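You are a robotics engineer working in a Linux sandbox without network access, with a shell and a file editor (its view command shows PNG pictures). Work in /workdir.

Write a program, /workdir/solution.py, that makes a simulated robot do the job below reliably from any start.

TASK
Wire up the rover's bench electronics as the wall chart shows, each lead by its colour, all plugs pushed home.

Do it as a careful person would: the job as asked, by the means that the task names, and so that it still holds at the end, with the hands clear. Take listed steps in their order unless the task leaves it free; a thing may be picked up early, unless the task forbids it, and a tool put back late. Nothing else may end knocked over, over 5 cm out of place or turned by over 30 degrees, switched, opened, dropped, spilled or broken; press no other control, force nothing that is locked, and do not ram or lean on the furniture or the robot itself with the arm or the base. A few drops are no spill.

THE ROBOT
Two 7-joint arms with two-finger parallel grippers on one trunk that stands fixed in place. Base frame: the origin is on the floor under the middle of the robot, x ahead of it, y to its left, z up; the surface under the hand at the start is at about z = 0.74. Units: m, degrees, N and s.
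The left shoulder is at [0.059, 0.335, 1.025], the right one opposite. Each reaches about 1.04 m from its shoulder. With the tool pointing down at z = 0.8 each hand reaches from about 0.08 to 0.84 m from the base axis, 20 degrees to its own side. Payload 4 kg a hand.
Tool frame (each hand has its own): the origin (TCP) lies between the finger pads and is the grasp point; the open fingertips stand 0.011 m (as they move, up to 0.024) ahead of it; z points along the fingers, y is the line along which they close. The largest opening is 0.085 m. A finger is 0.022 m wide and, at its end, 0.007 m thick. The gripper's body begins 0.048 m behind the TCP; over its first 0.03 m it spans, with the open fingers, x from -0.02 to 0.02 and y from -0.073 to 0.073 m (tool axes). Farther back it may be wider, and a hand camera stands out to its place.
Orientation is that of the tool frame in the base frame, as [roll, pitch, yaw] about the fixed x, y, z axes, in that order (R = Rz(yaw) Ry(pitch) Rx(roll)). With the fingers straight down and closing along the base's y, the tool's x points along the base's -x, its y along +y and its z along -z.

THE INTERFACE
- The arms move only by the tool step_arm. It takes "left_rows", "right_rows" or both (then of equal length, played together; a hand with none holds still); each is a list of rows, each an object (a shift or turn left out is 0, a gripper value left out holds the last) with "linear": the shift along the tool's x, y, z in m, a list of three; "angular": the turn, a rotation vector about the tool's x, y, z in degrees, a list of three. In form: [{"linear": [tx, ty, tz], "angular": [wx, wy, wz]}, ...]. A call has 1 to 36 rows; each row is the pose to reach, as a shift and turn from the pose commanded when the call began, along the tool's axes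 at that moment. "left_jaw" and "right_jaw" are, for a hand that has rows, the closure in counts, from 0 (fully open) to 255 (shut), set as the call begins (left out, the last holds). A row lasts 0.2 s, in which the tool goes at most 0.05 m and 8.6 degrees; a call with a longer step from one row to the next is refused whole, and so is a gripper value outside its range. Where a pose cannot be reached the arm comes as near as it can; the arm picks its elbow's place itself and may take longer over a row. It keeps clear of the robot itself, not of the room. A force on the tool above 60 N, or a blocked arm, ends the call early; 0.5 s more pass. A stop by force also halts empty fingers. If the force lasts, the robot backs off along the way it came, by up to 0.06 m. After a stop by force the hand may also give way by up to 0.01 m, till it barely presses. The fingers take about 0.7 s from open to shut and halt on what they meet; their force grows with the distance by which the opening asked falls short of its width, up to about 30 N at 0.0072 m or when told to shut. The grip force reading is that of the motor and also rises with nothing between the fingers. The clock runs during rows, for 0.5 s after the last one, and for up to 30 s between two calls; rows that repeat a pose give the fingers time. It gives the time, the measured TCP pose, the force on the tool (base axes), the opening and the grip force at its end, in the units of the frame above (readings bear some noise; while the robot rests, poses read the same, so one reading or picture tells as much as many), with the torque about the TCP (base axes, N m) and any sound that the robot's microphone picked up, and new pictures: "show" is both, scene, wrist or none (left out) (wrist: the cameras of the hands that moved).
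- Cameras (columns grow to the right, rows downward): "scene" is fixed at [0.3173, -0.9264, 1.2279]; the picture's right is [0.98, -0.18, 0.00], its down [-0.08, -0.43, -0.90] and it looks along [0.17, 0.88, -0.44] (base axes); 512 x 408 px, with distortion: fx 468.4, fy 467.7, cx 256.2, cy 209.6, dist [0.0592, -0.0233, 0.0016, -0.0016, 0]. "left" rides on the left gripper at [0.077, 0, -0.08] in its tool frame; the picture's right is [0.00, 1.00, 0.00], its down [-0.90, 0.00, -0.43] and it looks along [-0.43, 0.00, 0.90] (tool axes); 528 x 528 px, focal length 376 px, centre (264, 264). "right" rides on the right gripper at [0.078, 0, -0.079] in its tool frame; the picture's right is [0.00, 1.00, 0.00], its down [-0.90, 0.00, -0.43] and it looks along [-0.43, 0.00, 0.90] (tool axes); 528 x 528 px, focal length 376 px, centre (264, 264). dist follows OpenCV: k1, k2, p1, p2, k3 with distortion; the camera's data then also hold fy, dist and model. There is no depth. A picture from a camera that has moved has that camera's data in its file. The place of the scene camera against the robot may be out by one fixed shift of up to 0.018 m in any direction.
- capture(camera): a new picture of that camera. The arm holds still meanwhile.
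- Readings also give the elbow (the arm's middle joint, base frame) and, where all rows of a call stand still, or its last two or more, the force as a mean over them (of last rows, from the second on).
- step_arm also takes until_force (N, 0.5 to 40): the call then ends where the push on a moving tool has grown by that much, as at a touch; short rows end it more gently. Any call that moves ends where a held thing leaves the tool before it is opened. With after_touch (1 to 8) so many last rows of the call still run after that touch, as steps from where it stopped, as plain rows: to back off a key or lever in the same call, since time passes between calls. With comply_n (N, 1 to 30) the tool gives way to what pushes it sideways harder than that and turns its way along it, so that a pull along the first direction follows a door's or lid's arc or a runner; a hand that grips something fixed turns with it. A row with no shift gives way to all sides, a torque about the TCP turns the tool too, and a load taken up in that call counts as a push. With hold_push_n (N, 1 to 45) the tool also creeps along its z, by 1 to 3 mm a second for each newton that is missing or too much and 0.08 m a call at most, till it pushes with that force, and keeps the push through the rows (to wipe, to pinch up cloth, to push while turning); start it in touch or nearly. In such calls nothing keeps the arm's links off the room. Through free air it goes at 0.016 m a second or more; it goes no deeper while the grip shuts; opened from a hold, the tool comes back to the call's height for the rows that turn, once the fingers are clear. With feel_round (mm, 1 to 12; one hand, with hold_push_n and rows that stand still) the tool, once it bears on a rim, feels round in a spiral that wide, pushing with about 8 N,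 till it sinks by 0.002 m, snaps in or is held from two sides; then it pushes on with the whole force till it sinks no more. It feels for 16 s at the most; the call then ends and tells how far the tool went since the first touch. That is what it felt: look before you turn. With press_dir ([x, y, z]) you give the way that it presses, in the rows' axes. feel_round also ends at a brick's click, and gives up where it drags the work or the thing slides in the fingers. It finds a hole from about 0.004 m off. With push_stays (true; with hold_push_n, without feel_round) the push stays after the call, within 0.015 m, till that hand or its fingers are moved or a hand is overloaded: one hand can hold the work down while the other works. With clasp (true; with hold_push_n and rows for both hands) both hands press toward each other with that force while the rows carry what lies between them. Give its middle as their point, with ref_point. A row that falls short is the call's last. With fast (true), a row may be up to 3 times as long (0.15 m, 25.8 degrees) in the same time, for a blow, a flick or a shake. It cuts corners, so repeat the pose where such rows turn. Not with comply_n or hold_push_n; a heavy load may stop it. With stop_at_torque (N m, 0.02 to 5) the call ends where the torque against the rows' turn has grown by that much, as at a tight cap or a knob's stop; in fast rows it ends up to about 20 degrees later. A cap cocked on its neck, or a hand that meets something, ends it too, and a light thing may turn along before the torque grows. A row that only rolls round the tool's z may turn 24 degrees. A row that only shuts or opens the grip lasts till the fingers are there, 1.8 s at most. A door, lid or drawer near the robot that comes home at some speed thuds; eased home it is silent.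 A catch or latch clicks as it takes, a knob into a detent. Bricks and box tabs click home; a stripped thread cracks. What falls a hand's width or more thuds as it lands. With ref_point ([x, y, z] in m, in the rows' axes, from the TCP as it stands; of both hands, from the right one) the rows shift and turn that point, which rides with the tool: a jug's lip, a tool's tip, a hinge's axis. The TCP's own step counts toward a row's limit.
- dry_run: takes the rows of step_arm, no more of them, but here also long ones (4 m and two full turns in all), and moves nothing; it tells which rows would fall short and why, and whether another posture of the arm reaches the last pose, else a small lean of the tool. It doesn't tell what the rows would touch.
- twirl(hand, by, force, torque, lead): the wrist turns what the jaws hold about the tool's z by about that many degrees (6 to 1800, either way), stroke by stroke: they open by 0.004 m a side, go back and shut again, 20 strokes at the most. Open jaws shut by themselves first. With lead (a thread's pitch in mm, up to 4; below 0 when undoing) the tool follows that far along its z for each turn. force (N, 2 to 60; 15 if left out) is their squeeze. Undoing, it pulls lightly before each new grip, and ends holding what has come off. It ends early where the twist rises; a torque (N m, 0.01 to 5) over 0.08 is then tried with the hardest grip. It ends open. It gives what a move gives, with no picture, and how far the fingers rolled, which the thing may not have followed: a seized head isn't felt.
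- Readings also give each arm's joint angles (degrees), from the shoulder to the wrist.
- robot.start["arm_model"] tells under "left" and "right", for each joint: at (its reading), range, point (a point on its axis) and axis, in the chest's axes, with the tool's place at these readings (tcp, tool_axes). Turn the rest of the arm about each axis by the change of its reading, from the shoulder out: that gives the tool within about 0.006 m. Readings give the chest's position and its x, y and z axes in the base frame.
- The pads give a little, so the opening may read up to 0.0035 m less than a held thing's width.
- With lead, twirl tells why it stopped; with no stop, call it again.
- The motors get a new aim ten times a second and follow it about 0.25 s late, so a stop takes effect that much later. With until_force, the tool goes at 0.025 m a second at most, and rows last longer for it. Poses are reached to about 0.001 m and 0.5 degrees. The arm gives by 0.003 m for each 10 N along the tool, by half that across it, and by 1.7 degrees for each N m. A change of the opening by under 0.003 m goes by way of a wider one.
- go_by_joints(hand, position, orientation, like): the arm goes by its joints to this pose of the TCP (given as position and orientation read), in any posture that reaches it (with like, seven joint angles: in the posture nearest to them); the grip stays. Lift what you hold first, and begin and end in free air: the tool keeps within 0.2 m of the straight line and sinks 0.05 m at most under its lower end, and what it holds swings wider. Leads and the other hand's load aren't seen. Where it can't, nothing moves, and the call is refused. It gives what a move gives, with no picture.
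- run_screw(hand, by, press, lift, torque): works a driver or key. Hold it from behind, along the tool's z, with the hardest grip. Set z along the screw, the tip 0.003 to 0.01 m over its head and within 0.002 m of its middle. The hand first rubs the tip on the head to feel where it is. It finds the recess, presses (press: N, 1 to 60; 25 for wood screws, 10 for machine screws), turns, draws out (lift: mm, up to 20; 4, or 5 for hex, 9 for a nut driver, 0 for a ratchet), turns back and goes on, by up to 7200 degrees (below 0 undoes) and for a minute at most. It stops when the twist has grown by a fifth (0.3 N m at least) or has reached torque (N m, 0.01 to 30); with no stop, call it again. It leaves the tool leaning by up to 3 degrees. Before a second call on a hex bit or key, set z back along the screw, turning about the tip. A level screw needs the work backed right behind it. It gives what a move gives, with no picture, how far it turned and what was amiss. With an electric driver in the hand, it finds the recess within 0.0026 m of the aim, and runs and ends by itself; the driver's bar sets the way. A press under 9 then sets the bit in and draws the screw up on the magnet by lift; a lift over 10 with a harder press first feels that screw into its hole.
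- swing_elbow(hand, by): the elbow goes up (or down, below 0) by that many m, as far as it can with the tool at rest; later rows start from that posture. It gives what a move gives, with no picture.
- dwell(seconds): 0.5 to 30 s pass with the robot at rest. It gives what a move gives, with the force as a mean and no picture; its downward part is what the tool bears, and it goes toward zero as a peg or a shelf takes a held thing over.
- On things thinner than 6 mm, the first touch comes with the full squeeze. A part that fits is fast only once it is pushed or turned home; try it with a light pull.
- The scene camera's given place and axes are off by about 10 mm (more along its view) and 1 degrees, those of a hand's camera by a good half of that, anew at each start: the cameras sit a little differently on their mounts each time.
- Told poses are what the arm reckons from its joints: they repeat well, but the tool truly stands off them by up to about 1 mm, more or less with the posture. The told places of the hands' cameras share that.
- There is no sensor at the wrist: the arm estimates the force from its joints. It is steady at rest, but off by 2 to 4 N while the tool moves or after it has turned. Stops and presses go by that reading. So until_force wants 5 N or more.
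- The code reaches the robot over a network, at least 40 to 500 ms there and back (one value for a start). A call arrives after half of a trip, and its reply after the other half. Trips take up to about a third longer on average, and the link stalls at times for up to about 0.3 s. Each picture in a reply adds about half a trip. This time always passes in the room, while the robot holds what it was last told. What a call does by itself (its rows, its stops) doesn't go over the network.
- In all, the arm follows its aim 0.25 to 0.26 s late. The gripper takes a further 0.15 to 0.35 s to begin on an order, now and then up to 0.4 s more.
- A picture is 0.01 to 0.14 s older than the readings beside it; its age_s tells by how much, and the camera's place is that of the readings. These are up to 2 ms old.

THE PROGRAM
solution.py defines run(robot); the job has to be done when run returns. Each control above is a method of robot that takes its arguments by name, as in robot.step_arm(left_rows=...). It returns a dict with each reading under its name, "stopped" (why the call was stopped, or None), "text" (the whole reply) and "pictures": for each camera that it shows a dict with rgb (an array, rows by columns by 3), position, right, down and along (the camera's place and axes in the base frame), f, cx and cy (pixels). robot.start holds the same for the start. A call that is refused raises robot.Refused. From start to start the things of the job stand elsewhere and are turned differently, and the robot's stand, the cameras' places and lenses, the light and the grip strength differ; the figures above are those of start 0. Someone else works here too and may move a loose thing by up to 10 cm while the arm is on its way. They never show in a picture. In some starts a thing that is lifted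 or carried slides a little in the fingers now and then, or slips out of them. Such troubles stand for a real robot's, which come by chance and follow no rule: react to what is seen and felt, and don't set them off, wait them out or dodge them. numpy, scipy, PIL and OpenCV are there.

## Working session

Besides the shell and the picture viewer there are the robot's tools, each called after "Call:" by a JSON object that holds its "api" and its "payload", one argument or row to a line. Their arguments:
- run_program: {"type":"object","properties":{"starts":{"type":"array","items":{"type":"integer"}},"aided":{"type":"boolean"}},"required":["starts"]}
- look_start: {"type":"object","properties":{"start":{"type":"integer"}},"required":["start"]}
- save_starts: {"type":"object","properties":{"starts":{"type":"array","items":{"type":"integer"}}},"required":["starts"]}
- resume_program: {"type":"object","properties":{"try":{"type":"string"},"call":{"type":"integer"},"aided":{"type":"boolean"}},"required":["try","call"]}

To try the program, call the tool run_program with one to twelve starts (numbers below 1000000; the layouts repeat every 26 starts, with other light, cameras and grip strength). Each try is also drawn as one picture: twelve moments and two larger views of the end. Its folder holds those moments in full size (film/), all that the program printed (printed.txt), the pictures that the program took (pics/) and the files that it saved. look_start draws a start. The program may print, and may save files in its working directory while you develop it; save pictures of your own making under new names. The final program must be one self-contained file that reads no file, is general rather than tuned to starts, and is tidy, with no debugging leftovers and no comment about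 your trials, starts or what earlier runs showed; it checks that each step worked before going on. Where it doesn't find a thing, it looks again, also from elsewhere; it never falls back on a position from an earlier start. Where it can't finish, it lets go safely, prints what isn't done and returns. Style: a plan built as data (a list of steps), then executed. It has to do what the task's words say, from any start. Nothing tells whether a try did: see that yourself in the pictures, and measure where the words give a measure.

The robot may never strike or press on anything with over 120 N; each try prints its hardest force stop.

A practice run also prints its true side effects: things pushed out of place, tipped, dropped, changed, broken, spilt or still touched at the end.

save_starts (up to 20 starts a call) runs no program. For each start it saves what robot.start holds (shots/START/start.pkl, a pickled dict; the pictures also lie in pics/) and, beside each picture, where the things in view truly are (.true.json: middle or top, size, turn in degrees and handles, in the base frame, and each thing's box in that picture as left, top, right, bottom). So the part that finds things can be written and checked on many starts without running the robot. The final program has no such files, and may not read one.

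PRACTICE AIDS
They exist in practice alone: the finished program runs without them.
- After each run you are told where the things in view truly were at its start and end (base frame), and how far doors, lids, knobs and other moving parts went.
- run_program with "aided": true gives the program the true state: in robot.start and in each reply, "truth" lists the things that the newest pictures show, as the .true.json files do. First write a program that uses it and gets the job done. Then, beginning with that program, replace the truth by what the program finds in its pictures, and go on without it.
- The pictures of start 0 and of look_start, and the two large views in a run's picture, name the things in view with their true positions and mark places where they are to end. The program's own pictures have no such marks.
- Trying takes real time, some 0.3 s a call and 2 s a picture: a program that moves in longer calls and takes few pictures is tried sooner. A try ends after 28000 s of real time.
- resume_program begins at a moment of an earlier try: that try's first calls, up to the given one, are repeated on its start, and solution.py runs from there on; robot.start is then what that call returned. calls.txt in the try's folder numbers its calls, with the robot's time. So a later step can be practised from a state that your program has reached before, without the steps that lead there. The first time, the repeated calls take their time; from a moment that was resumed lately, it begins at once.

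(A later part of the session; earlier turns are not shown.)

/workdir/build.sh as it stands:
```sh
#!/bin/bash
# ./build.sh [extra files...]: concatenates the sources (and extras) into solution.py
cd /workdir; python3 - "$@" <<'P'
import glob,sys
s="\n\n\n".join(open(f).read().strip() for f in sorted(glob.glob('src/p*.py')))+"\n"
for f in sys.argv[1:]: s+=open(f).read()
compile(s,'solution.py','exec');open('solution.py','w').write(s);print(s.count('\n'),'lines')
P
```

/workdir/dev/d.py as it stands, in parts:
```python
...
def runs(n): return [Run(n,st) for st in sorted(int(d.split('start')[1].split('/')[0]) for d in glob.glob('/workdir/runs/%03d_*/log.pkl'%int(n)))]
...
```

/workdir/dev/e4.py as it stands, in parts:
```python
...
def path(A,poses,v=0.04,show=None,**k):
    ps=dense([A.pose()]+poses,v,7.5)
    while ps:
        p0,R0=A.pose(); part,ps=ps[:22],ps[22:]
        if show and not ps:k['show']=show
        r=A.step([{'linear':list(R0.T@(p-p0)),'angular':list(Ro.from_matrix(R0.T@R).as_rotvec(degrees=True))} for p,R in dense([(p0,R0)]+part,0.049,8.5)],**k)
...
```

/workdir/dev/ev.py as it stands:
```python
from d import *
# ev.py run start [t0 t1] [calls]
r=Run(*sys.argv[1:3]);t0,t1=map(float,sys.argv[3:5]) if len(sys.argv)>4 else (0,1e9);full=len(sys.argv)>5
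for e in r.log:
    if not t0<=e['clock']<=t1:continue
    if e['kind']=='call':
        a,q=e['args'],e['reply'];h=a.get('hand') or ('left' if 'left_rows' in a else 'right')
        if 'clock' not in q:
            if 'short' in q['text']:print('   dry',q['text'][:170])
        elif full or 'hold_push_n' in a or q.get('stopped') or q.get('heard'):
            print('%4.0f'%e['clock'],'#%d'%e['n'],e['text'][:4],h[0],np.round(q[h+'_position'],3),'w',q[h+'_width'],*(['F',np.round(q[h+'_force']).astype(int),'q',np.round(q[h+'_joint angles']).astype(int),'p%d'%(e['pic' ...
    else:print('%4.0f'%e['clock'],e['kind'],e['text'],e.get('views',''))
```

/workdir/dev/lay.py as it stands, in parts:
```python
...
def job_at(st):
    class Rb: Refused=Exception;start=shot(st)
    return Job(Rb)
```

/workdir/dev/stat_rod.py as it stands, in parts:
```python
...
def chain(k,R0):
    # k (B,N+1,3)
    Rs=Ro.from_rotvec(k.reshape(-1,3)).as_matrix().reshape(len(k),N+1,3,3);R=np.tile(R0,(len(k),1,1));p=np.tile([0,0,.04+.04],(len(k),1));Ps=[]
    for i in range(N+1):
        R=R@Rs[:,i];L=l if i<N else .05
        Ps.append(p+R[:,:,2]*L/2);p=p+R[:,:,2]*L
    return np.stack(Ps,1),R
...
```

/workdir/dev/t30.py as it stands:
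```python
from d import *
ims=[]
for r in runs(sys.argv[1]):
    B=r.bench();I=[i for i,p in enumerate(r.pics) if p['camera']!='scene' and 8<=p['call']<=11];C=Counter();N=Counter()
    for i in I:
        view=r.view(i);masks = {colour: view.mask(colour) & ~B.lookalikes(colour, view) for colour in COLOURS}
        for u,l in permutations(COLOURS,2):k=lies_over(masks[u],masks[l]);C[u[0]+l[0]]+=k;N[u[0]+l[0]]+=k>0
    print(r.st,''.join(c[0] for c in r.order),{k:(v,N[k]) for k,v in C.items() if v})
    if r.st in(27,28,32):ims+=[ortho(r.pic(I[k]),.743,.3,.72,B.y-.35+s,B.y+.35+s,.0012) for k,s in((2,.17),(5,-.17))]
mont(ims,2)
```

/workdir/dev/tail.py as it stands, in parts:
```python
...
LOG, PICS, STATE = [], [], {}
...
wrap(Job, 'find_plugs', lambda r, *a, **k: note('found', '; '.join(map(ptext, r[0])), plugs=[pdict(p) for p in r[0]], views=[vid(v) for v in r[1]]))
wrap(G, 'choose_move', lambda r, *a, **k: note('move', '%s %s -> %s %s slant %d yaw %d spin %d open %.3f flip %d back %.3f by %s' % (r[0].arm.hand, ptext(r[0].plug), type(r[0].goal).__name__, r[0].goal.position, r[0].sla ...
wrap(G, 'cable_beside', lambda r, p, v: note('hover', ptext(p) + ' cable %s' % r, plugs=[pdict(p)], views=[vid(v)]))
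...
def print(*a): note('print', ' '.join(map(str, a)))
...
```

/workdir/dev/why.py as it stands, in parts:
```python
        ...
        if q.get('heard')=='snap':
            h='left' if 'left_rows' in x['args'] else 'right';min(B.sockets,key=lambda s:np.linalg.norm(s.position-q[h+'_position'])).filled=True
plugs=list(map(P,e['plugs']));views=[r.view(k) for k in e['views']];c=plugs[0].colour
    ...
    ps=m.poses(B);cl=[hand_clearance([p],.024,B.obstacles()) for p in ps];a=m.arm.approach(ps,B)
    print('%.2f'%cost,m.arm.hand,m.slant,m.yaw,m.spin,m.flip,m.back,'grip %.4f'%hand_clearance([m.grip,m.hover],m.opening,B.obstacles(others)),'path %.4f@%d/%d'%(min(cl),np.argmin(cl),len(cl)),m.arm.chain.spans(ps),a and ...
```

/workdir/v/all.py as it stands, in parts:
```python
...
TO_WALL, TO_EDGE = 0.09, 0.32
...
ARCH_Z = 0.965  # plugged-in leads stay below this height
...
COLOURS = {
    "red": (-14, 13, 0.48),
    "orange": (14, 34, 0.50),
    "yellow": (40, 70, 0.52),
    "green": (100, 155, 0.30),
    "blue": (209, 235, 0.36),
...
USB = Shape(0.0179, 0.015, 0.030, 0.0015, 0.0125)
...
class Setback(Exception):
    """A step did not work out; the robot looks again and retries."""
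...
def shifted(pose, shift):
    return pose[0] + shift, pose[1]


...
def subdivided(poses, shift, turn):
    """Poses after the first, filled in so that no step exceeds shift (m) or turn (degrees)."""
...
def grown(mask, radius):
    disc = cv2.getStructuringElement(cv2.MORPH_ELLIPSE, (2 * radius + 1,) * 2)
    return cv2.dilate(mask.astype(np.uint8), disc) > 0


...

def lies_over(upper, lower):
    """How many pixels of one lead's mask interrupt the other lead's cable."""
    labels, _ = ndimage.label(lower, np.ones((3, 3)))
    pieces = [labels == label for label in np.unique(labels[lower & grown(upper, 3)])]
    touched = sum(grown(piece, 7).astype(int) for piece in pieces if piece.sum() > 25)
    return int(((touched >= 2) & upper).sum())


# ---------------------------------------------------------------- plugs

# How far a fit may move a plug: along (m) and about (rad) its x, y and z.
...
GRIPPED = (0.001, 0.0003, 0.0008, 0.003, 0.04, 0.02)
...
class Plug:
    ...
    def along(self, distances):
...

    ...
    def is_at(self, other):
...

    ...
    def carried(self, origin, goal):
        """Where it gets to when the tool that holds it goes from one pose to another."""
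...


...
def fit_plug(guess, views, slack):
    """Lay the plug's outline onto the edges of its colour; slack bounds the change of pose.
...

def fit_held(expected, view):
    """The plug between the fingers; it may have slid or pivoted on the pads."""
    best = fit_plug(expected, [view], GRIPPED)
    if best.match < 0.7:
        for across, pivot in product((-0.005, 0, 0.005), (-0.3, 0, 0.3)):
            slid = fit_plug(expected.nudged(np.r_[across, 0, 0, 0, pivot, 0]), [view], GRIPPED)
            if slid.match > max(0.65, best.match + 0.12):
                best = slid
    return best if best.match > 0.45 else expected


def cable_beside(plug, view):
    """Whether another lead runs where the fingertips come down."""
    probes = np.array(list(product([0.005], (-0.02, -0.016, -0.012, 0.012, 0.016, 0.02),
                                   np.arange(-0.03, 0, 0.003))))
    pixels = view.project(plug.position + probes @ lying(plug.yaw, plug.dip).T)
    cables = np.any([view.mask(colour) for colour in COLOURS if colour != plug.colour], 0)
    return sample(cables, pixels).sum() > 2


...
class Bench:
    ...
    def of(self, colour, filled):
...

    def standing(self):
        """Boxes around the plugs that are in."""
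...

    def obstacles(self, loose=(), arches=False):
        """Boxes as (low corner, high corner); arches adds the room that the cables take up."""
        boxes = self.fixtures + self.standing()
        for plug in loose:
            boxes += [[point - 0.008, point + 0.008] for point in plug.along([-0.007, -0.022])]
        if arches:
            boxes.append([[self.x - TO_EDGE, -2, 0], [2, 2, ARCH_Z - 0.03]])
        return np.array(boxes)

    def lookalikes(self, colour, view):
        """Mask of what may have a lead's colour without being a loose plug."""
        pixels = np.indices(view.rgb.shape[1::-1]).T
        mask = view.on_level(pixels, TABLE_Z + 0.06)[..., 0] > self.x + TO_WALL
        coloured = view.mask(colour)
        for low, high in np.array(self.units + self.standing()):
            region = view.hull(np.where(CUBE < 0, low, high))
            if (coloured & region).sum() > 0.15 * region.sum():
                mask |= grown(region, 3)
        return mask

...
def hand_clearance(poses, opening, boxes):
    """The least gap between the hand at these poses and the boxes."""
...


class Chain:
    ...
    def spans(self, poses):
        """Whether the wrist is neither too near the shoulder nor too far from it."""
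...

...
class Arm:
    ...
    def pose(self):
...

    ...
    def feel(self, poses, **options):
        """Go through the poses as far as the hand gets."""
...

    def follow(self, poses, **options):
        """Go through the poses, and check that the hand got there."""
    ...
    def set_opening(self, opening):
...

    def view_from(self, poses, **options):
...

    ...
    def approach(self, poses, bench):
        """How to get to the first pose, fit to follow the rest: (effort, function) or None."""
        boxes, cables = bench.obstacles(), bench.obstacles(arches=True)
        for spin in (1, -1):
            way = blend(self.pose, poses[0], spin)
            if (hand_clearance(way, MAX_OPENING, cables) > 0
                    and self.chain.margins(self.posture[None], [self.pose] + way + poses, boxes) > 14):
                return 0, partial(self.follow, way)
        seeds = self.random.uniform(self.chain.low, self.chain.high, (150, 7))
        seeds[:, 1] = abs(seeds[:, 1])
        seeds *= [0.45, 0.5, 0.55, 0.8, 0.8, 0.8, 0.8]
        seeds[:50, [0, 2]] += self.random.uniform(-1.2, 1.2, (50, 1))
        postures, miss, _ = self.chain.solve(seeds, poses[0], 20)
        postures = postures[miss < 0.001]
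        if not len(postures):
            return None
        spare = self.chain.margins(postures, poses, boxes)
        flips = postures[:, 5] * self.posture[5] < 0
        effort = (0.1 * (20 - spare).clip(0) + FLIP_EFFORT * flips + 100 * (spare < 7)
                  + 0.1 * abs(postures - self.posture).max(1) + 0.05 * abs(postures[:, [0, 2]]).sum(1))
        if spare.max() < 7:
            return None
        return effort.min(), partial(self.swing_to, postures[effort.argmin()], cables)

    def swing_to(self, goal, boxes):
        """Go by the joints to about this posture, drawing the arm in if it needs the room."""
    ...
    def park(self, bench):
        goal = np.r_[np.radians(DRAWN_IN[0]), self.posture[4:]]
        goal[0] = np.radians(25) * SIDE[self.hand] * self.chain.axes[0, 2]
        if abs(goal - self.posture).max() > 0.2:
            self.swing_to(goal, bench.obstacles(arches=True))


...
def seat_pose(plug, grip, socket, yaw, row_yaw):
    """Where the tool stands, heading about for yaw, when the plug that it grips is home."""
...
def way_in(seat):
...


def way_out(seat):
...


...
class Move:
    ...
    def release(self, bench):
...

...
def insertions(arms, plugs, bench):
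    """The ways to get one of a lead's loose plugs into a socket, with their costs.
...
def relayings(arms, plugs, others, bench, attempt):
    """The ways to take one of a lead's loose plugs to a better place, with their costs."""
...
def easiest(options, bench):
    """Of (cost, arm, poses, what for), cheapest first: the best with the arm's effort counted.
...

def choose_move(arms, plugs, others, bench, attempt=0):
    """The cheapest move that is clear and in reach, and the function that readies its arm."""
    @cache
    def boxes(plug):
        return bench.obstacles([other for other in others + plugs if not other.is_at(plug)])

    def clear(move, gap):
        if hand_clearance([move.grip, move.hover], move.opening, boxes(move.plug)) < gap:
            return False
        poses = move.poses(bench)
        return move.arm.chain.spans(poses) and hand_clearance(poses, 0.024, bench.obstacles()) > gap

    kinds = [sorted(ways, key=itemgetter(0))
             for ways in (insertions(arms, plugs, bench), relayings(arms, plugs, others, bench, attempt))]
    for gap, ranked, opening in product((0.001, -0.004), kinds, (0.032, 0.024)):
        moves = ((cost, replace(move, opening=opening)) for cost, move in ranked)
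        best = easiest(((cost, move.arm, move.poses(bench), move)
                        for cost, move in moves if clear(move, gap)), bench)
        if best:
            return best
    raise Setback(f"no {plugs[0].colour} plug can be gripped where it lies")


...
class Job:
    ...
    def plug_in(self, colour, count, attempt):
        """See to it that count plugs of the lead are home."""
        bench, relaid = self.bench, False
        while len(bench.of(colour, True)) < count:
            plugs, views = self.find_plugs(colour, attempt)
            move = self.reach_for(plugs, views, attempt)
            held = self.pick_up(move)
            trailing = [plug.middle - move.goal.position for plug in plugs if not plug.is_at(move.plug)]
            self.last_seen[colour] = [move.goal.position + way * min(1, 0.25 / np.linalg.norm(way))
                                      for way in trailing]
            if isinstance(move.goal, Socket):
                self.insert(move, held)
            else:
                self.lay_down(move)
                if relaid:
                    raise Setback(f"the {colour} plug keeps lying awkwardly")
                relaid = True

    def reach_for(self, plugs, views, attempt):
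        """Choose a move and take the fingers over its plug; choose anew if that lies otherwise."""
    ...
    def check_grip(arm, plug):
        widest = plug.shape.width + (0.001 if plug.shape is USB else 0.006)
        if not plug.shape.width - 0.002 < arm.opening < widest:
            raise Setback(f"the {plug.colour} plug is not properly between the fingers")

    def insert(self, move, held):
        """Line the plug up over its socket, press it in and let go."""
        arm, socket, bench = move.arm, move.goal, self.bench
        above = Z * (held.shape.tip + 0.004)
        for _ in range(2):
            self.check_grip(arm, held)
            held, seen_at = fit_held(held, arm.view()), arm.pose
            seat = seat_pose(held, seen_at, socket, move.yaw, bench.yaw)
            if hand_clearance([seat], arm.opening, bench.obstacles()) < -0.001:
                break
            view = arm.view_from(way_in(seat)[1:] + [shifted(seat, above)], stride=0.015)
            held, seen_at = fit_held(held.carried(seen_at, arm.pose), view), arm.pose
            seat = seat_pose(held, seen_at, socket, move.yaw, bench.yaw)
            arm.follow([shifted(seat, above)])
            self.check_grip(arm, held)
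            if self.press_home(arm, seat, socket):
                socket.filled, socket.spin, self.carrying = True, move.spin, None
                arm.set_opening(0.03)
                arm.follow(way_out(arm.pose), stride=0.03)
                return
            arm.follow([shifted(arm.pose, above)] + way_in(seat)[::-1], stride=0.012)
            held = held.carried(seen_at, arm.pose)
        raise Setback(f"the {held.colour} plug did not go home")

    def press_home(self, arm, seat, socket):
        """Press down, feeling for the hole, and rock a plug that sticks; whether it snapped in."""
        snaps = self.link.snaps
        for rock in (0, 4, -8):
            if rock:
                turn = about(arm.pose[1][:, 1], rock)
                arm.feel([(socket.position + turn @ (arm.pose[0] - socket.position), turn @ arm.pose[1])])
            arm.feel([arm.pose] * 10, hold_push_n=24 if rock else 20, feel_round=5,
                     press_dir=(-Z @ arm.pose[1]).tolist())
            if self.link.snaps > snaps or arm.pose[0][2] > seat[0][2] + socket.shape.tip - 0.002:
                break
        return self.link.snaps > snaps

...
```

View /workdir/v/a.jpg

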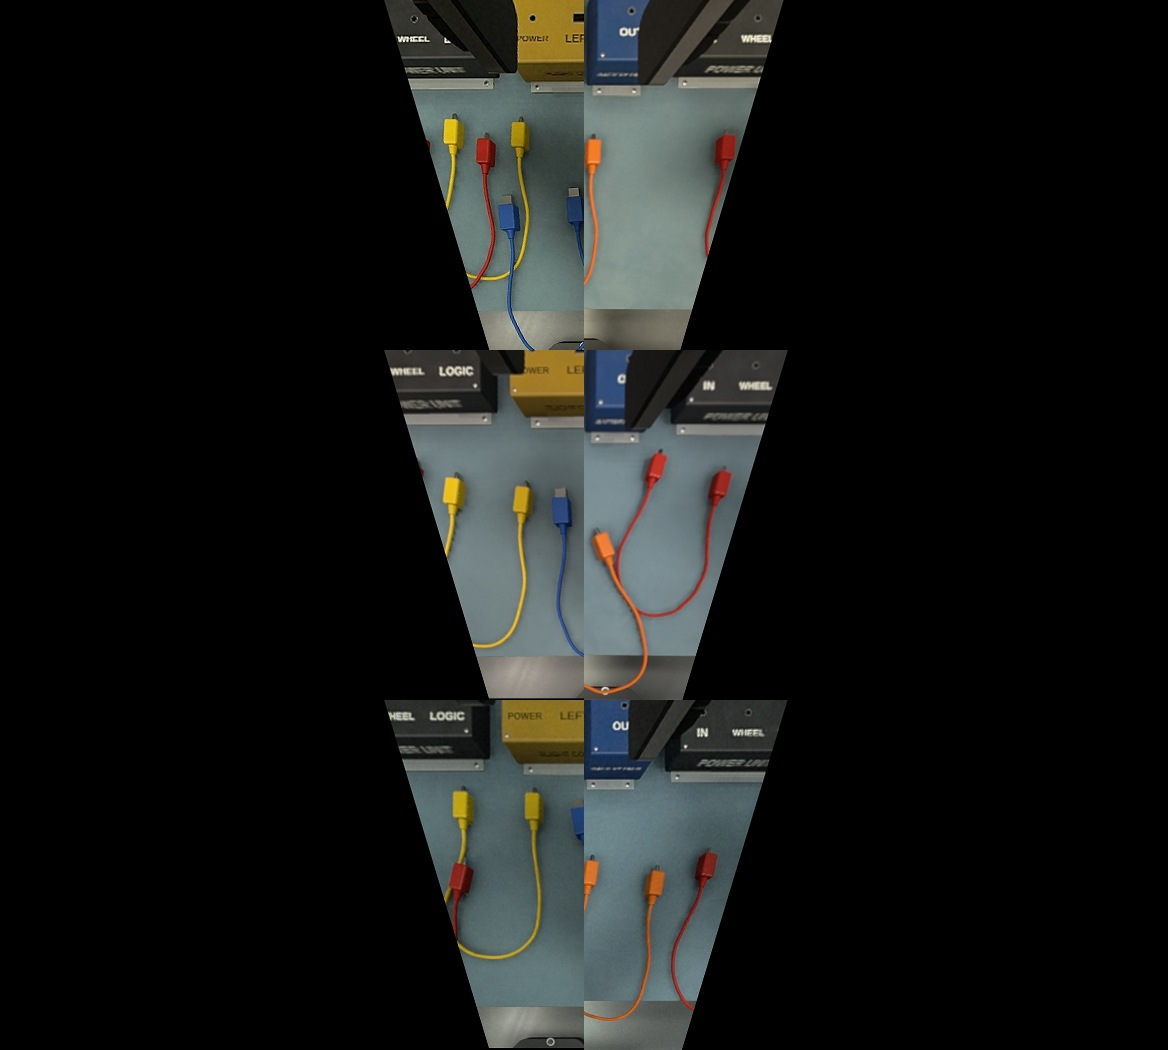

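```bash
cd /workdir && cat > /tmp/e.py <<'E'
import sys; sys.path.insert(0,'dev'); from sub import sub
sub(2,'def fit_held(expected, view):','''def fit_held(expected, view):
    """The plug between the fingers, where it may have slid; a poorer fit than the last is unsafe."""
    fit = fit_plug(expected, [view], GRIPPED)
    return fit if fit.match > max(0.5, expected.match - 0.06) else expected


''','def cable_beside')
sub(6,'    def insert(self, move, held):','''    def insert(self, move, held):
        """Line the plug up over its socket, press it in and let go."""
        arm, socket, bench = move.arm, move.goal, self.bench
        above = Z * (held.shape.tip + 0.004)
        self.check_grip(arm, held)
        held, seen_at = fit_held(replace(held, match=0), arm.view()), arm.pose
        seat = seat_pose(held, seen_at, socket, move.yaw, bench.yaw)
        view = arm.view_from(way_in(seat)[1:] + [shifted(seat, above)], stride=0.015)
        held = fit_held(held.carried(seen_at, arm.pose), view)
        seat = seat_pose(held, arm.pose, socket, move.yaw, bench.yaw)
        arm.follow([shifted(seat, above)])
        self.check_grip(arm, held)
        if not self.press_home(arm, seat, socket):
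            arm.follow([shifted(arm.pose, above)] + way_in(seat)[::-1], stride=0.012)
            raise Setback(f"the {held.colour} plug did not go home")
        socket.filled, socket.spin, self.carrying = True, move.spin, None
        arm.set_opening(0.03)
        arm.follow(way_out(arm.pose), stride=0.03)

''','    def press_home')
sub(6,'(0.001 if plug.shape is USB else 0.006)','(0.001 if plug.shape is USB else 0.008)')
sub(6,'''        bench, relaid = self.bench, False
''','''        bench, relaid = self.bench, 0
''')
sub(6,'''            move = self.reach_for(plugs, views, attempt)
            held''','''            if relaid > 2:
                raise Setback(f"the {colour} plug keeps lying awkwardly")
            move = self.reach_for(plugs, views, attempt + relaid)
            held''')
sub(6,'''                if relaid:
                    raise Setback(f"the {colour} plug keeps lying awkwardly")
                relaid = True
''','''                relaid += 1
''')
sub(1,'def lies_over(upper, lower):','''def lies_over(upper, lower):
    """How many pixels of one lead's mask interrupt the other lead's cable."""
    def pieces(mask, other, least):
        labels, _ = ndimage.label(mask, np.ones((3, 3)))
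        near = (labels == label for label in np.unique(labels[mask & grown(other, 3)]))
        return [piece for piece in near if piece.sum() > least]

    touched = sum(grown(piece, 7).astype(int) for piece in pieces(lower, upper, 25))
    return sum(int((piece & (touched >= 2)).sum()) for piece in pieces(upper, lower, 60))
''','')
sub(3,'    def obstacles(self, loose=(), arches=False):','''    def arches(self):
        """Boxes around the cables of finished leads and behind them, where a hand would hook on."""
        ends = [[socket.position for socket in self.of(colour, True)] for colour in COLOURS]
        return [[[right[0], right[1], right[2] + 0.06],
                 [2, left[1], ARCH_Z - 0.25 * (left[1] - right[1])]]
                for left, right in (pair for pair in ends if len(pair) == 2)]

    def obstacles(self, more=()):
        """What is solid, and any more boxes; each is (low corner, high corner)."""
        return np.array(self.fixtures + self.standing() + list(more))

    def travel_obstacles(self):
        """What is solid, and all the room that cables may take up."""
        return self.obstacles([[[self.x - TO_EDGE, -2, 0], [2, 2, ARCH_Z - 0.03]]])

''','    def lookalikes')
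sub(4,'bench.obstacles(), bench.obstacles(arches=True)','bench.obstacles(), bench.travel_obstacles()')
sub(4,'self.swing_to(goal, bench.obstacles(arches=True))','self.swing_to(goal, bench.travel_obstacles())')
sub(5,'def choose_move(','''def choose_move(arms, plugs, others, bench, attempt):
    """The cheapest move that is clear and in reach, and the function that readies its arm.

    If there is none, the hand may brush the arching cables and, at last, come very near things.
    """
    @cache
    def neighbours(plug):
        return bench.obstacles([point - 0.008, point + 0.008] for other in others + plugs
                               if not other.is_at(plug) for point in other.along([-0.007, -0.022]))

    def clear(move, boxes, gap):
        if hand_clearance([move.grip, move.hover], move.opening, neighbours(move.plug)) < gap:
            return False
        poses = move.poses(bench)
        return move.arm.chain.spans(poses) and hand_clearance(poses, 0.024, boxes) > gap

    kinds = [sorted(insertions(arms, plugs, bench), key=itemgetter(0)),
             sorted(relayings(arms, plugs, others, bench, attempt), key=itemgetter(0))]
    demands = [(bench.obstacles(bench.arches()), 0.001), (bench.obstacles(), 0.001),
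               (bench.obstacles(), -0.004)]
    for demand, ranked, opening in product(demands, kinds, (0.032, 0.024)):
        moves = ((cost, replace(move, opening=opening)) for cost, move in ranked)
        best = easiest(((cost, move.arm, move.poses(bench), move)
                        for cost, move in moves if clear(move, *demand)), bench)
        if best:
            return best
    raise Setback(f"no {plugs[0].colour} plug can be gripped where it lies")
''','')
sub('dev/why.py','B.obstacles(others)','B.obstacles([q-.008,q+.008] for o in others for q in o.along([-.007,-.022]))')
E
./py /tmp/e.py; cat > dev/t31.py <<'E'
from lay import *
import time
# replays every planning decision of a run; prints where the kind of move changes
for r in runs(sys.argv[1]):
  job=job_at(r.st%26);B=r.bench();n=0
  for k,x in enumerate(r.log):
    if x['kind']=='call' and 'clock' in x['reply']:
        job.link.readings=q=x['reply']
        if q.get('heard')=='snap':
            h='left' if 'left_rows' in x['args'] else 'right';s=min(B.sockets,key=lambda s:np.linalg.norm(s.position-q[h+'_position']));s.filled=True;s.spin=int(old.split('spin')[1].split()[0])
    if x['kind']=='found':
        plugs=list(map(P,x['plugs']));old=r.log[k+1]['text'];t=time.time()
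        if not B.of(plugs[0].colour,False):break
        m,a=choose_move(job.arms,plugs,[],B,0);c=hand_clearance(m.poses(B),.024,np.array(B.arches())) if B.arches() else 1
        new='slant %d yaw %d spin %d'%(m.slant,m.yaw,m.spin)
        if type(m.goal).__name__ not in old or c<0.001 or time.time()-t>3 or 'spin %d'%m.spin not in old:print(r.st,'%.0f'%x['clock'],x['text'][:60],'|',old[old.index('slant'):][:24],'|',type(m.goal).__name__,new,m.flip,'%.3f %.1fs'%(c,time.time()-t))
E
./py dev/t31.py 16;./py dev/t30.py 16
```

```text
28 56 yellow [0.545 0.046 0.748] yaw -8 dip -0 roll -0 m 0.96; yel | slant 20 yaw 0 spin 1 op | Socket slant 20 yaw 0 spin -1 0 1.000 0.5s
28 388 red [0.602 0.184 0.748] yaw 168 dip -0 roll -0 m 0.97 | slant 6 yaw 20 spin -1 o | Plug slant -20 yaw 0 spin 0 0 0.020 0.2s
29 218 red [0.526 0.024 0.748] yaw 4 dip -0 roll 0 m 0.97; red [ 0. | slant 20 yaw 0 spin -1 o | Socket slant 20 yaw 0 spin 1 0 0.075 0.8s
30 192 orange [0.469 0.215 0.748] yaw -9 dip 0 roll 0 m 0.98; orang | slant 30 yaw 0 spin 1 op | Socket slant 20 yaw 20 spin -1 0 0.048 2.0s
31 375 blue [ 0.483 -0.245  0.747] yaw -19 dip 0 roll 0 m 0.98; blu | slant 20 yaw 0 spin -1 o | Socket slant 20 yaw 0 spin 1 0 0.110 1.1s
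32 105 purple [0.511 0.196 0.748] yaw -153 dip 0 roll 0 m 0.99 | slant 20 yaw 40 spin -1  | Socket slant 20 yaw 20 spin 1 0 1.000 0.1s
34 360 blue [ 0.553 -0.284  0.747] yaw 18 dip 0 roll -0 m 0.98; blu | slant 30 yaw 0 spin 1 op | Socket slant 30 yaw 0 spin -1 0 0.036 1.3s
35 323 orange [0.503 0.239 0.748] yaw -23 dip -0 roll -0 m 0.97; or | slant 20 yaw 20 spin -1  | Socket slant 12 yaw 20 spin 1 0 0.030 2.4s
35 416 blue [ 0.511 -0.127  0.747] yaw -6 dip -0 roll 0 m 0.98; blu | slant 30 yaw 0 spin 1 op | Socket slant 30 yaw 0 spin -1 0 0.036 1.6s
36 159 purple [0.53  0.429 0.748] yaw 147 dip -0 roll 0 m 0.89 | slant 20 yaw -40 spin 1  | Socket slant 20 yaw -20 spin -1 0 0.327 1.1s
36 279 orange [0.471 0.26  0.748] yaw -25 dip -0 roll 0 m 0.97; ora | slant 20 yaw 20 spin 1 o | Socket slant 20 yaw 20 spin -1 0 0.045 2.3s
36 476 green [ 0.489 -0.284  0.748] yaw 12 dip -0 roll 0 m 0.96; gr | slant 30 yaw 0 spin 1 op | Socket slant 30 yaw 0 spin -1 0 0.016 1.2s
27 pbgory {'ry': (226, 5), 'yr': (38, 1), 'go': (33, 1), 'by': (86, 4)}
28 yporbg {'or': (1, 1)}
29 yprobg {}
30 yropbg {'op': (172, 4)}
31 yprobg {}
32 poyrbg {'ry': (19, 1), 'yr': (81, 4)}
33 probyg {'by': (203, 4)}
34 yporbg {'or': (286, 4), 'gb': (179, 3), 'bg': (199, 4)}
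35 yprobg {'yb': (145, 3)}
36 yprobg {}
```

```bash
cd /workdir && cat > /tmp/e.py <<'E'
import sys; sys.path.insert(0,'dev'); from sub import sub
sub(5,'attempt % 3 == 2','attempt % 4 == 3')
E
./py /tmp/e.py; cat > dev/drop.py <<'E'
# practice of recovery: the fingers open somewhere along a carry
_follow, DROPS = Arm.follow, Counter()
def _dropping(arm, poses, **options):
    job = STATE['job']; m = job.carrying
    rng = STATE.setdefault('rng', np.random.default_rng(int(job.link.robot.start['pictures']['scene']['f'] * 10)))
    if m and options.get('stride') == 0.025:
        key = m.plug.colour, len(job.bench.of(m.plug.colour, True))
        if DROPS[key] < 1 and isinstance(m.goal, Socket):
            DROPS[key] += 1
            way = subdivided([arm.pose] + poses, 0.025, 7.6); n = len(way)
            seat = m.release(job.bench); way += subdivided([way[-1], way_in(seat)[1], shifted(seat, 0.016 * Z)], 0.015, 7.6)
            k = int(rng.integers(n // 2, len(way) + 1))
            _follow(arm, way[:k], stride=0.04); arm.set_opening(0.021)
            if rng.random() < 2: arm.feel([shifted(arm.pose, -0.02 * arm.pose[1][:, 2])]); arm.set_opening(0)
            raise Setback('DROPPED at %d of %d+%d' % (k, n, len(way) - n))
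    return _follow(arm, poses, **options)
Arm.follow = _dropping
_Step = Step
def Step(n, a, t=3): return _Step(n, a, min(t, 3))
_execute = execute
def execute(plan, job): return _execute(plan[:12], job)
E
./build.sh dev/tail.py dev/drop.py;  timeout 500 ./py dev/mock.py 16 27 90; ./py dev/ev.py 15 13 120 135 1 | cut -c1-200 | sed -E 's/ q \[[^]]*\]//'; ./py dev/ev.py 15 13 306 320 1 | cut -c1-200 | sed -E 's/ q \[[^]]*\]//'; ./py dev/ev.py 16 32 699 712 1 | cut -c1-200 | sed -E 's/ q \[[^]]*\]//'
```

```text
1526 lines
plug in end 2 of the red lead: the red plug is not where it was
plug in end 2 of the red lead: the red plug is not where it was
ran 90 calls ok
23 s 91
 121 #55 step r [ 0.462 -0.384  0.771] w 0.0184 F [ 0  0 -1] p39  
 122 #56 step r [ 0.601 -0.26   0.862] w 0.0176 F [-3 -1 -2] p39  
 126 held shift [0. 0. 0.] turn [0. 0. 0.] m -1.00 [40]
 126 #58 step r [ 0.601 -0.259  0.862] w 0.0 F [ 1  1 -5] p41  the held thing left the tool 
 127 print plug in end 2 of the blue lead: stopped in row 1 (right hand): the held thing left the tool; the commanded pose is now the measured one 
 127 #59 step r [ 0.601 -0.259  0.862] w 0.0268 F [-2  1 -4] p41  
 128 #60 step r [ 0.588 -0.26   1.   ] w 0.0268 F [ 1  0 -3] p41  
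 130 #61 step r [ 0.578 -0.237  1.01 ] w 0.0268 F [ 0 -1 -1] p41  
 131 #62 step r [ 0.578 -0.236  1.01 ] w 0.0852 F [-1  1 -2] p42  
 133 #63 step r [ 0.579 -0.357  1.009] w 0.0852 F [ 0  1 -1] p43  
 134 found blue [ 0.589 -0.295  0.758] yaw -164 dip 28 roll 65 m 0.99 [42, 43]
 134 move right blue [ 0.589 -0.295  0.758] yaw -164 dip 28 roll 65 m 0.99 -> Plug [ 0.386 -0.421  0.753] slant 20 yaw 0 spin 0 open 0.032 flip 0 back 0.005 by swing_to 
 134 #64 go_b r [ 0.454 -0.325  1.312] w 0.0852 F [-2  0 -5] p43  
 307 #141 step r [ 0.495 -0.45   0.768] w 0.0316 F [0 0 1] p65  
 308 #142 step r [ 0.495 -0.45   0.768] w 0.018 F [0 0 2] p65  
 309 #143 step r [ 0.592 -0.328  0.86 ] w 0.0 F [ 1 -3 -3] p65  the held thing left the tool thud
 313 print plug in end 2 of the green lead: stopped in row 13 (right hand): the held thing left the tool; the commanded pose is now the measured one 
 313 #144 step r [ 0.592 -0.328  0.86 ] w 0.0268 F [ 0 -1 -2] p65  
 314 #145 step r [ 0.582 -0.328  0.999] w 0.0268 F [-2 -1  0] p65  
 316 #146 step r [ 0.46  -0.363  1.01 ] w 0.0268 F [ 1  1 -1] p65  
 317 #147 step r [ 0.46  -0.364  1.01 ] w 0.0852 F [ 1  0 -1] p66  
 319 #148 step r [ 0.46  -0.483  1.01 ] w 0.0852 F [ 1 -1 -1] p67  
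 700 #244 step r [ 0.541 -0.428  0.767] w 0.0179 F [-3  0  0] p101  
 702 #245 step r [ 0.555 -0.449  0.843] w 0.0 F [-2  0  0] p101  the held thing left the tool 
 704 print plug in end 2 of the green lead: stopped in row 7 (right hand): the held thing left the tool; the commanded pose is now the measured one 
 704 #246 step r [ 0.555 -0.448  0.843] w 0.0268 F [-2 -1  0] p101  
 705 #247 step r [ 0.555 -0.449  0.999] w 0.0268 F [-2  0  0] p101  
 708 #248 step r [ 0.509 -0.458  1.01 ] w 0.0268 F [0 0 0] p101  
 710 #249 step r [ 0.51  -0.457  1.01 ] w 0.0853 F [-2  0  0] p102  
 712 #250 step r [ 0.51  -0.336  1.01 ] w 0.0853 F [-2 -1  0] p103  
```

Call:
{"api": "run_program", "payload": {
  "starts": [37,38,39,40,41,42,45,46]
}}

```text
start 37: the program ran to its end; ended at 1109 s after 512 calls; force stops 0; side effects: none; picture: runs/017_start37/film.png
truly, at the start (base frame, m): purple patch lead middle [0.412, 0.479, 0.743]; purple plug middle [0.525, 0.469, 0.748], turned 65.0 degrees; purple plug middle [0.491, 0.397, 0.748], turned 65.0 degrees; orange patch lead middle [0.347, 0.3, 0.743]; orange plug middle [0.459, 0.279, 0.748], turned 59.0 degrees; orange plug middle [0.418, 0.21, 0.748], turned 59.0 degrees; red patch lead middle [0.418, 0.011, 0.744]; red plug middle [0.526, 0.033, 0.748], turned 87.0 degrees; red plug middle [0.521, -0.047, 0.748], turned 87.0 degrees; yellow patch lead middle [0.419, -0.054, 0.743]; yellow plug middle [0.522, -0.004, 0.748], turned 96.0 degrees; yellow plug middle [0.529, -0.084, 0.748], turned 96.0 degrees; blue patch lead middle [0.36, -0.135, 0.744]; blue plug middle [0.445, -0.056, 0.748], turned 111.0 degrees; blue plug middle [0.477, -0.13, 0.747], turned 113.0 degrees; green patch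 lead middle [0.393, -0.278, 0.743]
truly, at the end (base frame, m): purple patch lead middle [0.673, 0.382, 0.86]; purple plug middle [0.634, 0.323, 0.791], turned 70.0 degrees; purple plug middle [0.634, 0.415, 0.795], turned 131.0 degrees; orange patch lead middle [0.514, 0.269, 0.743]; orange plug middle [0.52, 0.152, 0.748], turned -21.0 degrees; orange plug middle [0.425, 0.189, 0.748], turned -26.0 degrees; red patch lead middle [0.523, 0.13, 0.768]; red plug middle [0.499, 0.0, 0.75], turned -160.0 degrees; red plug middle [0.633, 0.17, 0.802], turned -135.0 degrees; yellow patch lead middle [0.637, -0.067, 0.898]; yellow plug middle [0.634, -0.108, 0.791], turned -36.0 degrees; yellow plug middle [0.634, -0.027, 0.791], turned -90.0 degrees; blue patch lead middle [0.59, -0.215, 0.788]; blue plug middle [0.634, -0.16, 0.79], turned -90.0 degrees; blue plug middle [0.565, -0.13, 0.751], turned -157.0 degrees; green patch lead middle [0.601, -0.281, 0.889]
Not done: plugs not home: orange, red, orange, blue.

start 38: the program ran to its end; ended at 1149 s after 511 calls; force stops 0; side effects: none; picture: runs/017_start38/film.png
truly, at the start (base frame, m): purple patch lead middle [0.425, 0.405, 0.743]; purple plug middle [0.539, 0.41, 0.748], turned 72.0 degrees; purple plug middle [0.514, 0.334, 0.748], turned 72.0 degrees; orange patch lead middle [0.401, 0.198, 0.743]; orange plug middle [0.484, 0.276, 0.748], turned 113.0 degrees; orange plug middle [0.515, 0.202, 0.748], turned 113.0 degrees; red patch lead middle [0.407, 0.075, 0.743]; red plug middle [0.505, 0.133, 0.748], turned 101.0 degrees; red plug middle [0.519, 0.055, 0.748], turned 98.0 degrees; yellow patch lead middle [0.443, -0.031, 0.743]; yellow plug middle [0.553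, 0.0, 0.748], turned 85.0 degrees; yellow plug middle [0.546, -0.079, 0.748], turned 85.0 degrees; blue patch lead middle [0.368, -0.148, 0.742]; blue plug middle [0.483, -0.141, 0.747], turned 73.0 degrees; blue plug middle [0.46, -0.217, 0.747], turned 73.0 degrees; green patch lead middle [0.471, -0.325, 0.743]
truly, at the end (base frame, m): purple patch lead middle [0.723, 0.377, 0.877]; purple plug middle [0.684, 0.323, 0.791], turned 70.0 degrees; purple plug middle [0.684, 0.414, 0.796], turned -139.0 degrees; orange patch lead middle [0.694, 0.14, 0.88]; orange plug middle [0.683, 0.025, 0.792], turned -89.0 degrees; orange plug middle [0.684, 0.267, 0.791], turned -70.0 degrees; red patch lead middle [0.711, 0.118, 0.898]; red plug middle [0.684, 0.077, 0.791], turned -39.0 degrees; red plug middle [0.684, 0.17, 0.8], turned -70.0 degrees; yellow patch lead middle [0.641, -0.157, 0.804]; yellow plug middle [0.53, -0.072, 0.749], turned -52.0 degrees; yellow plug middle [0.683, -0.108, 0.792], turned -106.0 degrees; blue patch lead middle [0.677, -0.241, 0.899]; blue plug middle [0.684, -0.296, 0.799], turned -89.0 degrees; blue plug middle [0.684, -0.16, 0.79], turned -90.0 degrees; green patch lead middle [0.673, -0.298, 0.889]
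Not done: plugs not home: green.

start 39: the program ran to its end; ended at 1062 s after 421 calls; force stops 0; side effects: none; picture: runs/017_start39/film.png
truly, at the start (base frame, m): purple patch lead middle [0.485, 0.418, 0.743]; purple plug middle [0.596, 0.39, 0.748], turned 56.0 degrees; purple plug middle [0.551, 0.324, 0.748], turned 56.0 degrees; orange patch lead middle [0.456, 0.205, 0.743]; orange plug middle [0.569, 0.219, 0.748], turned 77.0 degrees; orange plug middle [0.551, 0.141, 0.748], turned 77.0 degrees; red patch lead middle [0.471, 0.056, 0.743]; red plug middle [0.576, 0.099, 0.748], turned 92.0 degrees; red plug middle [0.579, 0.019, 0.748], turned 92.0 degrees; yellow patch lead middle [0.471, -0.101, 0.743]; yellow plug middle [0.579, -0.063, 0.748], turned 89.0 degrees; yellow plug middle [0.577, -0.143, 0.748], turned 89.0 degrees; blue patch lead middle [0.402, -0.289, 0.743]; blue plug middle [0.501, -0.229, 0.747], turned 101.0 degrees; blue plug middle [0.516, -0.307, 0.747], turned 101.0 degrees; green patch lead middle [0.419, -0.414, 0.743]
truly, at the end (base frame, m): purple patch lead middle [0.704, 0.252, 0.834]; purple plug middle [0.628, 0.297, 0.753], turned -51.0 degrees; purple plug middle [0.683, 0.315, 0.796], turned -70.0 degrees; orange patch lead middle [0.718, 0.027, 0.839]; orange plug middle [0.683, -0.075, 0.792], turned 180.0 degrees; orange plug middle [0.634, 0.122, 0.758], turned -128.0 degrees; red patch lead middle [0.704, -0.012, 0.834]; red plug middle [0.61, 0.006, 0.755], turned -48.0 degrees; red plug middle [0.684, 0.07, 0.801], turned -110.0 degrees; yellow patch lead middle [0.643, -0.16, 0.882]; yellow plug middle [0.683, -0.127, 0.792], turned 89.0 degrees; yellow plug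 middle [0.684, -0.208, 0.792], turned 131.0 degrees; blue patch lead middle [0.684, -0.314, 0.9]; blue plug middle [0.684, -0.396, 0.799], turned -91.0 degrees; blue plug middle [0.683, -0.26, 0.79], turned -91.0 degrees; green patch lead middle [0.698, -0.37, 0.867]
Not done: plugs not home: purple, orange, red, green.

start 40: the program ran to its end; ended at 1580 s after 641 calls; force stops 0; side effects: none; picture: runs/017_start40/film.png
truly, at the start (base frame, m): purple patch lead middle [0.419, 0.26, 0.743]; purple plug middle [0.519, 0.312, 0.748], turned 97.0 degrees; purple plug middle [0.53, 0.235, 0.748], turned 92.0 degrees; orange patch lead middle [0.433, 0.149, 0.743]; orange plug middle [0.548, 0.161, 0.748], turned 73.0 degrees; orange plug middle [0.525, 0.084, 0.748], turned 74.0 degrees; red patch lead middle [0.422, 0.015, 0.743]; red plug middle [0.536, 0.008, 0.748], turned 66.0 degrees; red plug middle [0.503, -0.065, 0.748], turned 66.0 degrees; yellow patch lead middle [0.404, -0.141, 0.743]; yellow plug middle [0.517, -0.123, 0.748], turned 79.0 degrees; yellow plug middle [0.501, -0.201, 0.748], turned 79.0 degrees; blue patch lead middle [0.458, -0.352, 0.743]; blue plug middle [0.556, -0.291, 0.747], turned 102.0 degrees; blue plug middle [0.572, -0.369, 0.747], turned 102.0 degrees; green patch lead middle [0.48, -0.518, 0.743]
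truly, at the end (base frame, m): purple patch lead middle [0.639, 0.241, 0.872]; purple plug middle [0.683, 0.174, 0.795], turned -64.0 degrees; purple plug middle [0.684, 0.265, 0.795], turned -160.0 degrees; orange patch lead middle [0.649, 0.001, 0.779]; orange plug middle [0.615, -0.134, 0.756], turned -44.0 degrees; orange plug middle [0.53, 0.018, 0.748], turned -56.0 degrees; red patch lead middle [0.657, 0.019, 0.801]; red plug middle [0.684, -0.073, 0.791], turned -91.0 degrees; red plug middle [0.509, 0.042, 0.748], turned -86.0 degrees; yellow patch lead middle [0.701, -0.219, 0.895]; yellow plug middle [0.684, -0.258, 0.791], turned -110.0 degrees; yellow plug middle [0.684, -0.177, 0.791], turned 160.0 degrees; blue patch lead middle [0.661, -0.38, 0.893]; blue plug middle [0.684, -0.446, 0.799], turned -90.0 degrees; blue plug middle [0.684, -0.31, 0.79], turned -90.0 degrees; green patch lead middle [0.674, -0.412, 0.891]
Not done: plugs not home: orange, orange.

start 41: the program ran to its end; ended at 1250 s after 558 calls; force stops 0; side effects: wire green a is still touched; picture: runs/017_start41/film.png
truly, at the start (base frame, m): purple patch lead middle [0.323, 0.303, 0.742]; purple plug middle [0.435, 0.322, 0.748], turned 79.0 degrees; purple plug middle [0.42, 0.243, 0.748], turned 79.0 degrees; orange patch lead middle [0.383, 0.186, 0.743]; orange plug middle [0.492, 0.22, 0.748], turned 87.0 degrees; orange plug middle [0.488, 0.14, 0.748], turned 87.0 degrees; red patch lead middle [0.377, 0.026, 0.743]; red plug middle [0.49, 0.04, 0.748], turned 76.0 degrees; red plug middle [0.471, -0.038, 0.748], turned 76.0 degrees; yellow patch lead middle [0.408, -0.143, 0.743]; yellow plug middle [0.522, -0.139, 0.748], turned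 71.0 degrees; yellow plug middle [0.497, -0.215, 0.748], turned 71.0 degrees; blue patch lead middle [0.307, -0.188, 0.741]; blue plug middle [0.42, -0.162, 0.748], turned 83.0 degrees; blue plug middle [0.408, -0.242, 0.747], turned 82.0 degrees; green patch lead middle [0.366, -0.486, 0.743]
truly, at the end (base frame, m): purple patch lead middle [0.668, 0.26, 0.885]; purple plug middle [0.633, 0.223, 0.792], turned 20.0 degrees; purple plug middle [0.634, 0.315, 0.795], turned -70.0 degrees; orange patch lead middle [0.557, 0.009, 0.821]; orange plug middle [0.633, -0.075, 0.792], turned -68.0 degrees; orange plug middle [0.556, 0.162, 0.748], turned -13.0 degrees; red patch lead middle [0.642, 0.027, 0.903]; red plug middle [0.633, -0.023, 0.792], turned -90.0 degrees; red plug middle [0.633, 0.07, 0.801], turned -129.0 degrees; yellow patch lead middle [0.682, -0.181, 0.858]; yellow plug middle [0.634, -0.208, 0.791], turned 70.0 degrees; yellow plug middle [0.633, -0.127, 0.792], turned 180.0 degrees; blue patch lead middle [0.6, -0.377, 0.776]; blue plug middle [0.634, -0.396, 0.799], turned 90.0 degrees; blue plug middle [0.465, -0.447, 0.747], turned -56.0 degrees; green patch lead middle [0.652, -0.379, 0.849]
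Not done: plugs not home: orange, blue, green.

start 42: the program ran to its end; ended at 1254 s after 580 calls; force stops 0; side effects: none; picture: runs/017_start42/film.png
truly, at the start (base frame, m): purple patch lead middle [0.43, 0.468, 0.743]; purple plug middle [0.544, 0.478, 0.748], turned 74.0 degrees; purple plug middle [0.522, 0.401, 0.748], turned 74.0 degrees; orange patch lead middle [0.322, 0.197, 0.742]; orange plug middle [0.436, 0.199, 0.748], turned 71.0 degrees; orange plug middle [0.409, 0.124, 0.748], turned 71.0 degrees; red patch lead middle [0.404, 0.118, 0.745]; red plug middle [0.516, 0.168, 0.748], turned 79.0 degrees; red plug middle [0.501, 0.09, 0.748], turned 79.0 degrees; yellow patch lead middle [0.409, 0.027, 0.743]; yellow plug middle [0.523, 0.037, 0.748], turned 74.0 degrees; yellow plug middle [0.501, -0.04, 0.748], turned 74.0 degrees; blue patch lead middle [0.405, -0.256, 0.743]; blue plug middle [0.496, -0.185, 0.747], turned 108.0 degrees; blue plug middle [0.52, -0.261, 0.747], turned 108.0 degrees; green patch lead middle [0.382, -0.417, 0.743]
truly, at the end (base frame, m): purple patch lead middle [0.631, 0.441, 0.783]; purple plug middle [0.59, 0.359, 0.756], turned -67.0 degrees; purple plug middle [0.633, 0.415, 0.795], turned -51.0 degrees; orange patch lead middle [0.654, 0.153, 0.879]; orange plug middle [0.635, 0.025, 0.792], turned 0.0 degrees; orange plug middle [0.634, 0.267, 0.791], turned -47.0 degrees; red patch lead middle [0.629, 0.152, 0.896]; red plug middle [0.634, 0.077, 0.791], turned -36.0 degrees; red plug middle [0.634, 0.17, 0.8], turned -111.0 degrees; yellow patch lead middle [0.643, -0.121, 0.823]; yellow plug middle [0.634, -0.108, 0.791], turned 90.0 degrees; yellow plug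 middle [0.634, -0.028, 0.792], turned 90.0 degrees; blue patch lead middle [0.666, -0.24, 0.856]; blue plug middle [0.644, -0.237, 0.785], turned -87.0 degrees; blue plug middle [0.633, -0.161, 0.792], turned -90.0 degrees; green patch lead middle [0.685, -0.312, 0.857]
Not done: plugs not home: purple.

start 45: the program ran to its end; ended at 1077 s after 491 calls; force stops 0; side effects: none; picture: runs/017_start45/film.png
truly, at the start (base frame, m): purple patch lead middle [0.447, 0.301, 0.743]; purple plug middle [0.555, 0.338, 0.748], turned 88.0 degrees; purple plug middle [0.552, 0.258, 0.748], turned 88.0 degrees; orange patch lead middle [0.422, 0.074, 0.742]; orange plug middle [0.5, 0.158, 0.748], turned 116.0 degrees; orange plug middle [0.536, 0.086, 0.748], turned 116.0 degrees; red patch lead middle [0.474, -0.082, 0.744]; red plug middle [0.546, 0.008, 0.748], turned 121.0 degrees; red plug middle [0.586, -0.061, 0.748], turned 120.0 degrees; yellow patch lead middle [0.503, -0.142, 0.744]; yellow plug middle [0.616, -0.124, 0.748], turned 78.0 degrees; yellow plug middle [0.599, -0.202, 0.748], turned 78.0 degrees; blue patch lead middle [0.421, -0.203, 0.744]; blue plug middle [0.534, -0.161, 0.748], turned 94.0 degrees; blue plug middle [0.526, -0.238, 0.747], turned 93.0 degrees; green patch lead middle [0.463, -0.435, 0.743]
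truly, at the end (base frame, m): purple patch lead middle [0.739, 0.291, 0.868]; purple plug middle [0.681, 0.292, 0.761], turned -98.0 degrees; orange patch lead middle [0.746, 0.053, 0.88]; orange plug middle [0.733, -0.075, 0.792], turned -90.0 degrees; red patch lead middle [0.669, -0.043, 0.785]; red plug middle [0.733, -0.023, 0.792], turned -69.0 degrees; red plug middle [0.677, 0.016, 0.748], turned -170.0 degrees; yellow patch lead middle [0.672, -0.137, 0.789]; yellow plug middle [0.664, -0.211, 0.751], turned -30.0 degrees; yellow plug middle [0.733, -0.127, 0.792], turned -90.0 degrees; blue patch lead middle [0.731, -0.335, 0.901]; blue plug middle [0.734, -0.396, 0.799], turned -90.0 degrees; blue plug middle [0.734, -0.26, 0.79], turned -90.0 degrees; green patch lead middle [0.725, -0.395, 0.9]; green plug middle [0.733, -0.312, 0.79], turned 90.0 degrees; green plug middle [0.733, -0.464, 0.799], turned 91.0 degrees
Not done: plugs not home: purple, red, yellow.

start 46: the program ran to its end; ended at 992 s after 439 calls; force stops 0; side effects: none; picture: runs/017_start46/film.png
truly, at the start (base frame, m): purple patch lead middle [0.395, 0.226, 0.739]; purple plug middle [0.478, 0.304, 0.748], turned 113.0 degrees; purple plug middle [0.509, 0.23, 0.748], turned 113.0 degrees; orange patch lead middle [0.511, 0.146, 0.743]; orange plug middle [0.59, 0.228, 0.748], turned 116.0 degrees; orange plug middle [0.625, 0.156, 0.748], turned 116.0 degrees; red patch lead middle [0.512, 0.003, 0.743]; red plug middle [0.604, 0.069, 0.748], turned 105.0 degrees; red plug middle [0.625, -0.008, 0.748], turned 105.0 degrees; yellow patch lead middle [0.499, -0.08, 0.745]; yellow plug middle [0.609, -0.048, 0.748], turned 85.0 degrees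; yellow plug middle [0.603, -0.128, 0.748], turned 86.0 degrees; blue patch lead middle [0.463, -0.184, 0.743]; blue plug middle [0.579, -0.192, 0.747], turned 66.0 degrees; blue plug middle [0.546, -0.265, 0.747], turned 66.0 degrees; green patch lead middle [0.495, -0.429, 0.743]
truly, at the end (base frame, m): purple patch lead middle [0.76, 0.313, 0.895]; purple plug middle [0.733, 0.273, 0.791], turned -20.0 degrees; purple plug middle [0.733, 0.365, 0.795], turned -69.0 degrees; orange patch lead middle [0.727, 0.094, 0.882]; orange plug middle [0.733, 0.217, 0.791], turned 110.0 degrees; orange plug middle [0.734, -0.025, 0.791], turned 131.0 degrees; red patch lead middle [0.744, 0.072, 0.902]; red plug middle [0.734, 0.027, 0.791], turned -22.0 degrees; red plug middle [0.733, 0.12, 0.801], turned -92.0 degrees; yellow patch lead middle [0.719, -0.154, 0.803]; yellow plug middle [0.709, -0.115, 0.748], turned 157.0 degrees; yellow plug middle [0.733, -0.077, 0.792], turned -92.0 degrees; blue patch lead middle [0.73, -0.287, 0.9]; blue plug middle [0.734, -0.346, 0.799], turned -91.0 degrees; blue plug middle [0.734, -0.21, 0.79], turned -90.0 degrees; green patch lead middle [0.718, -0.312, 0.861]
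Not done: plugs not home: yellow, green.
```

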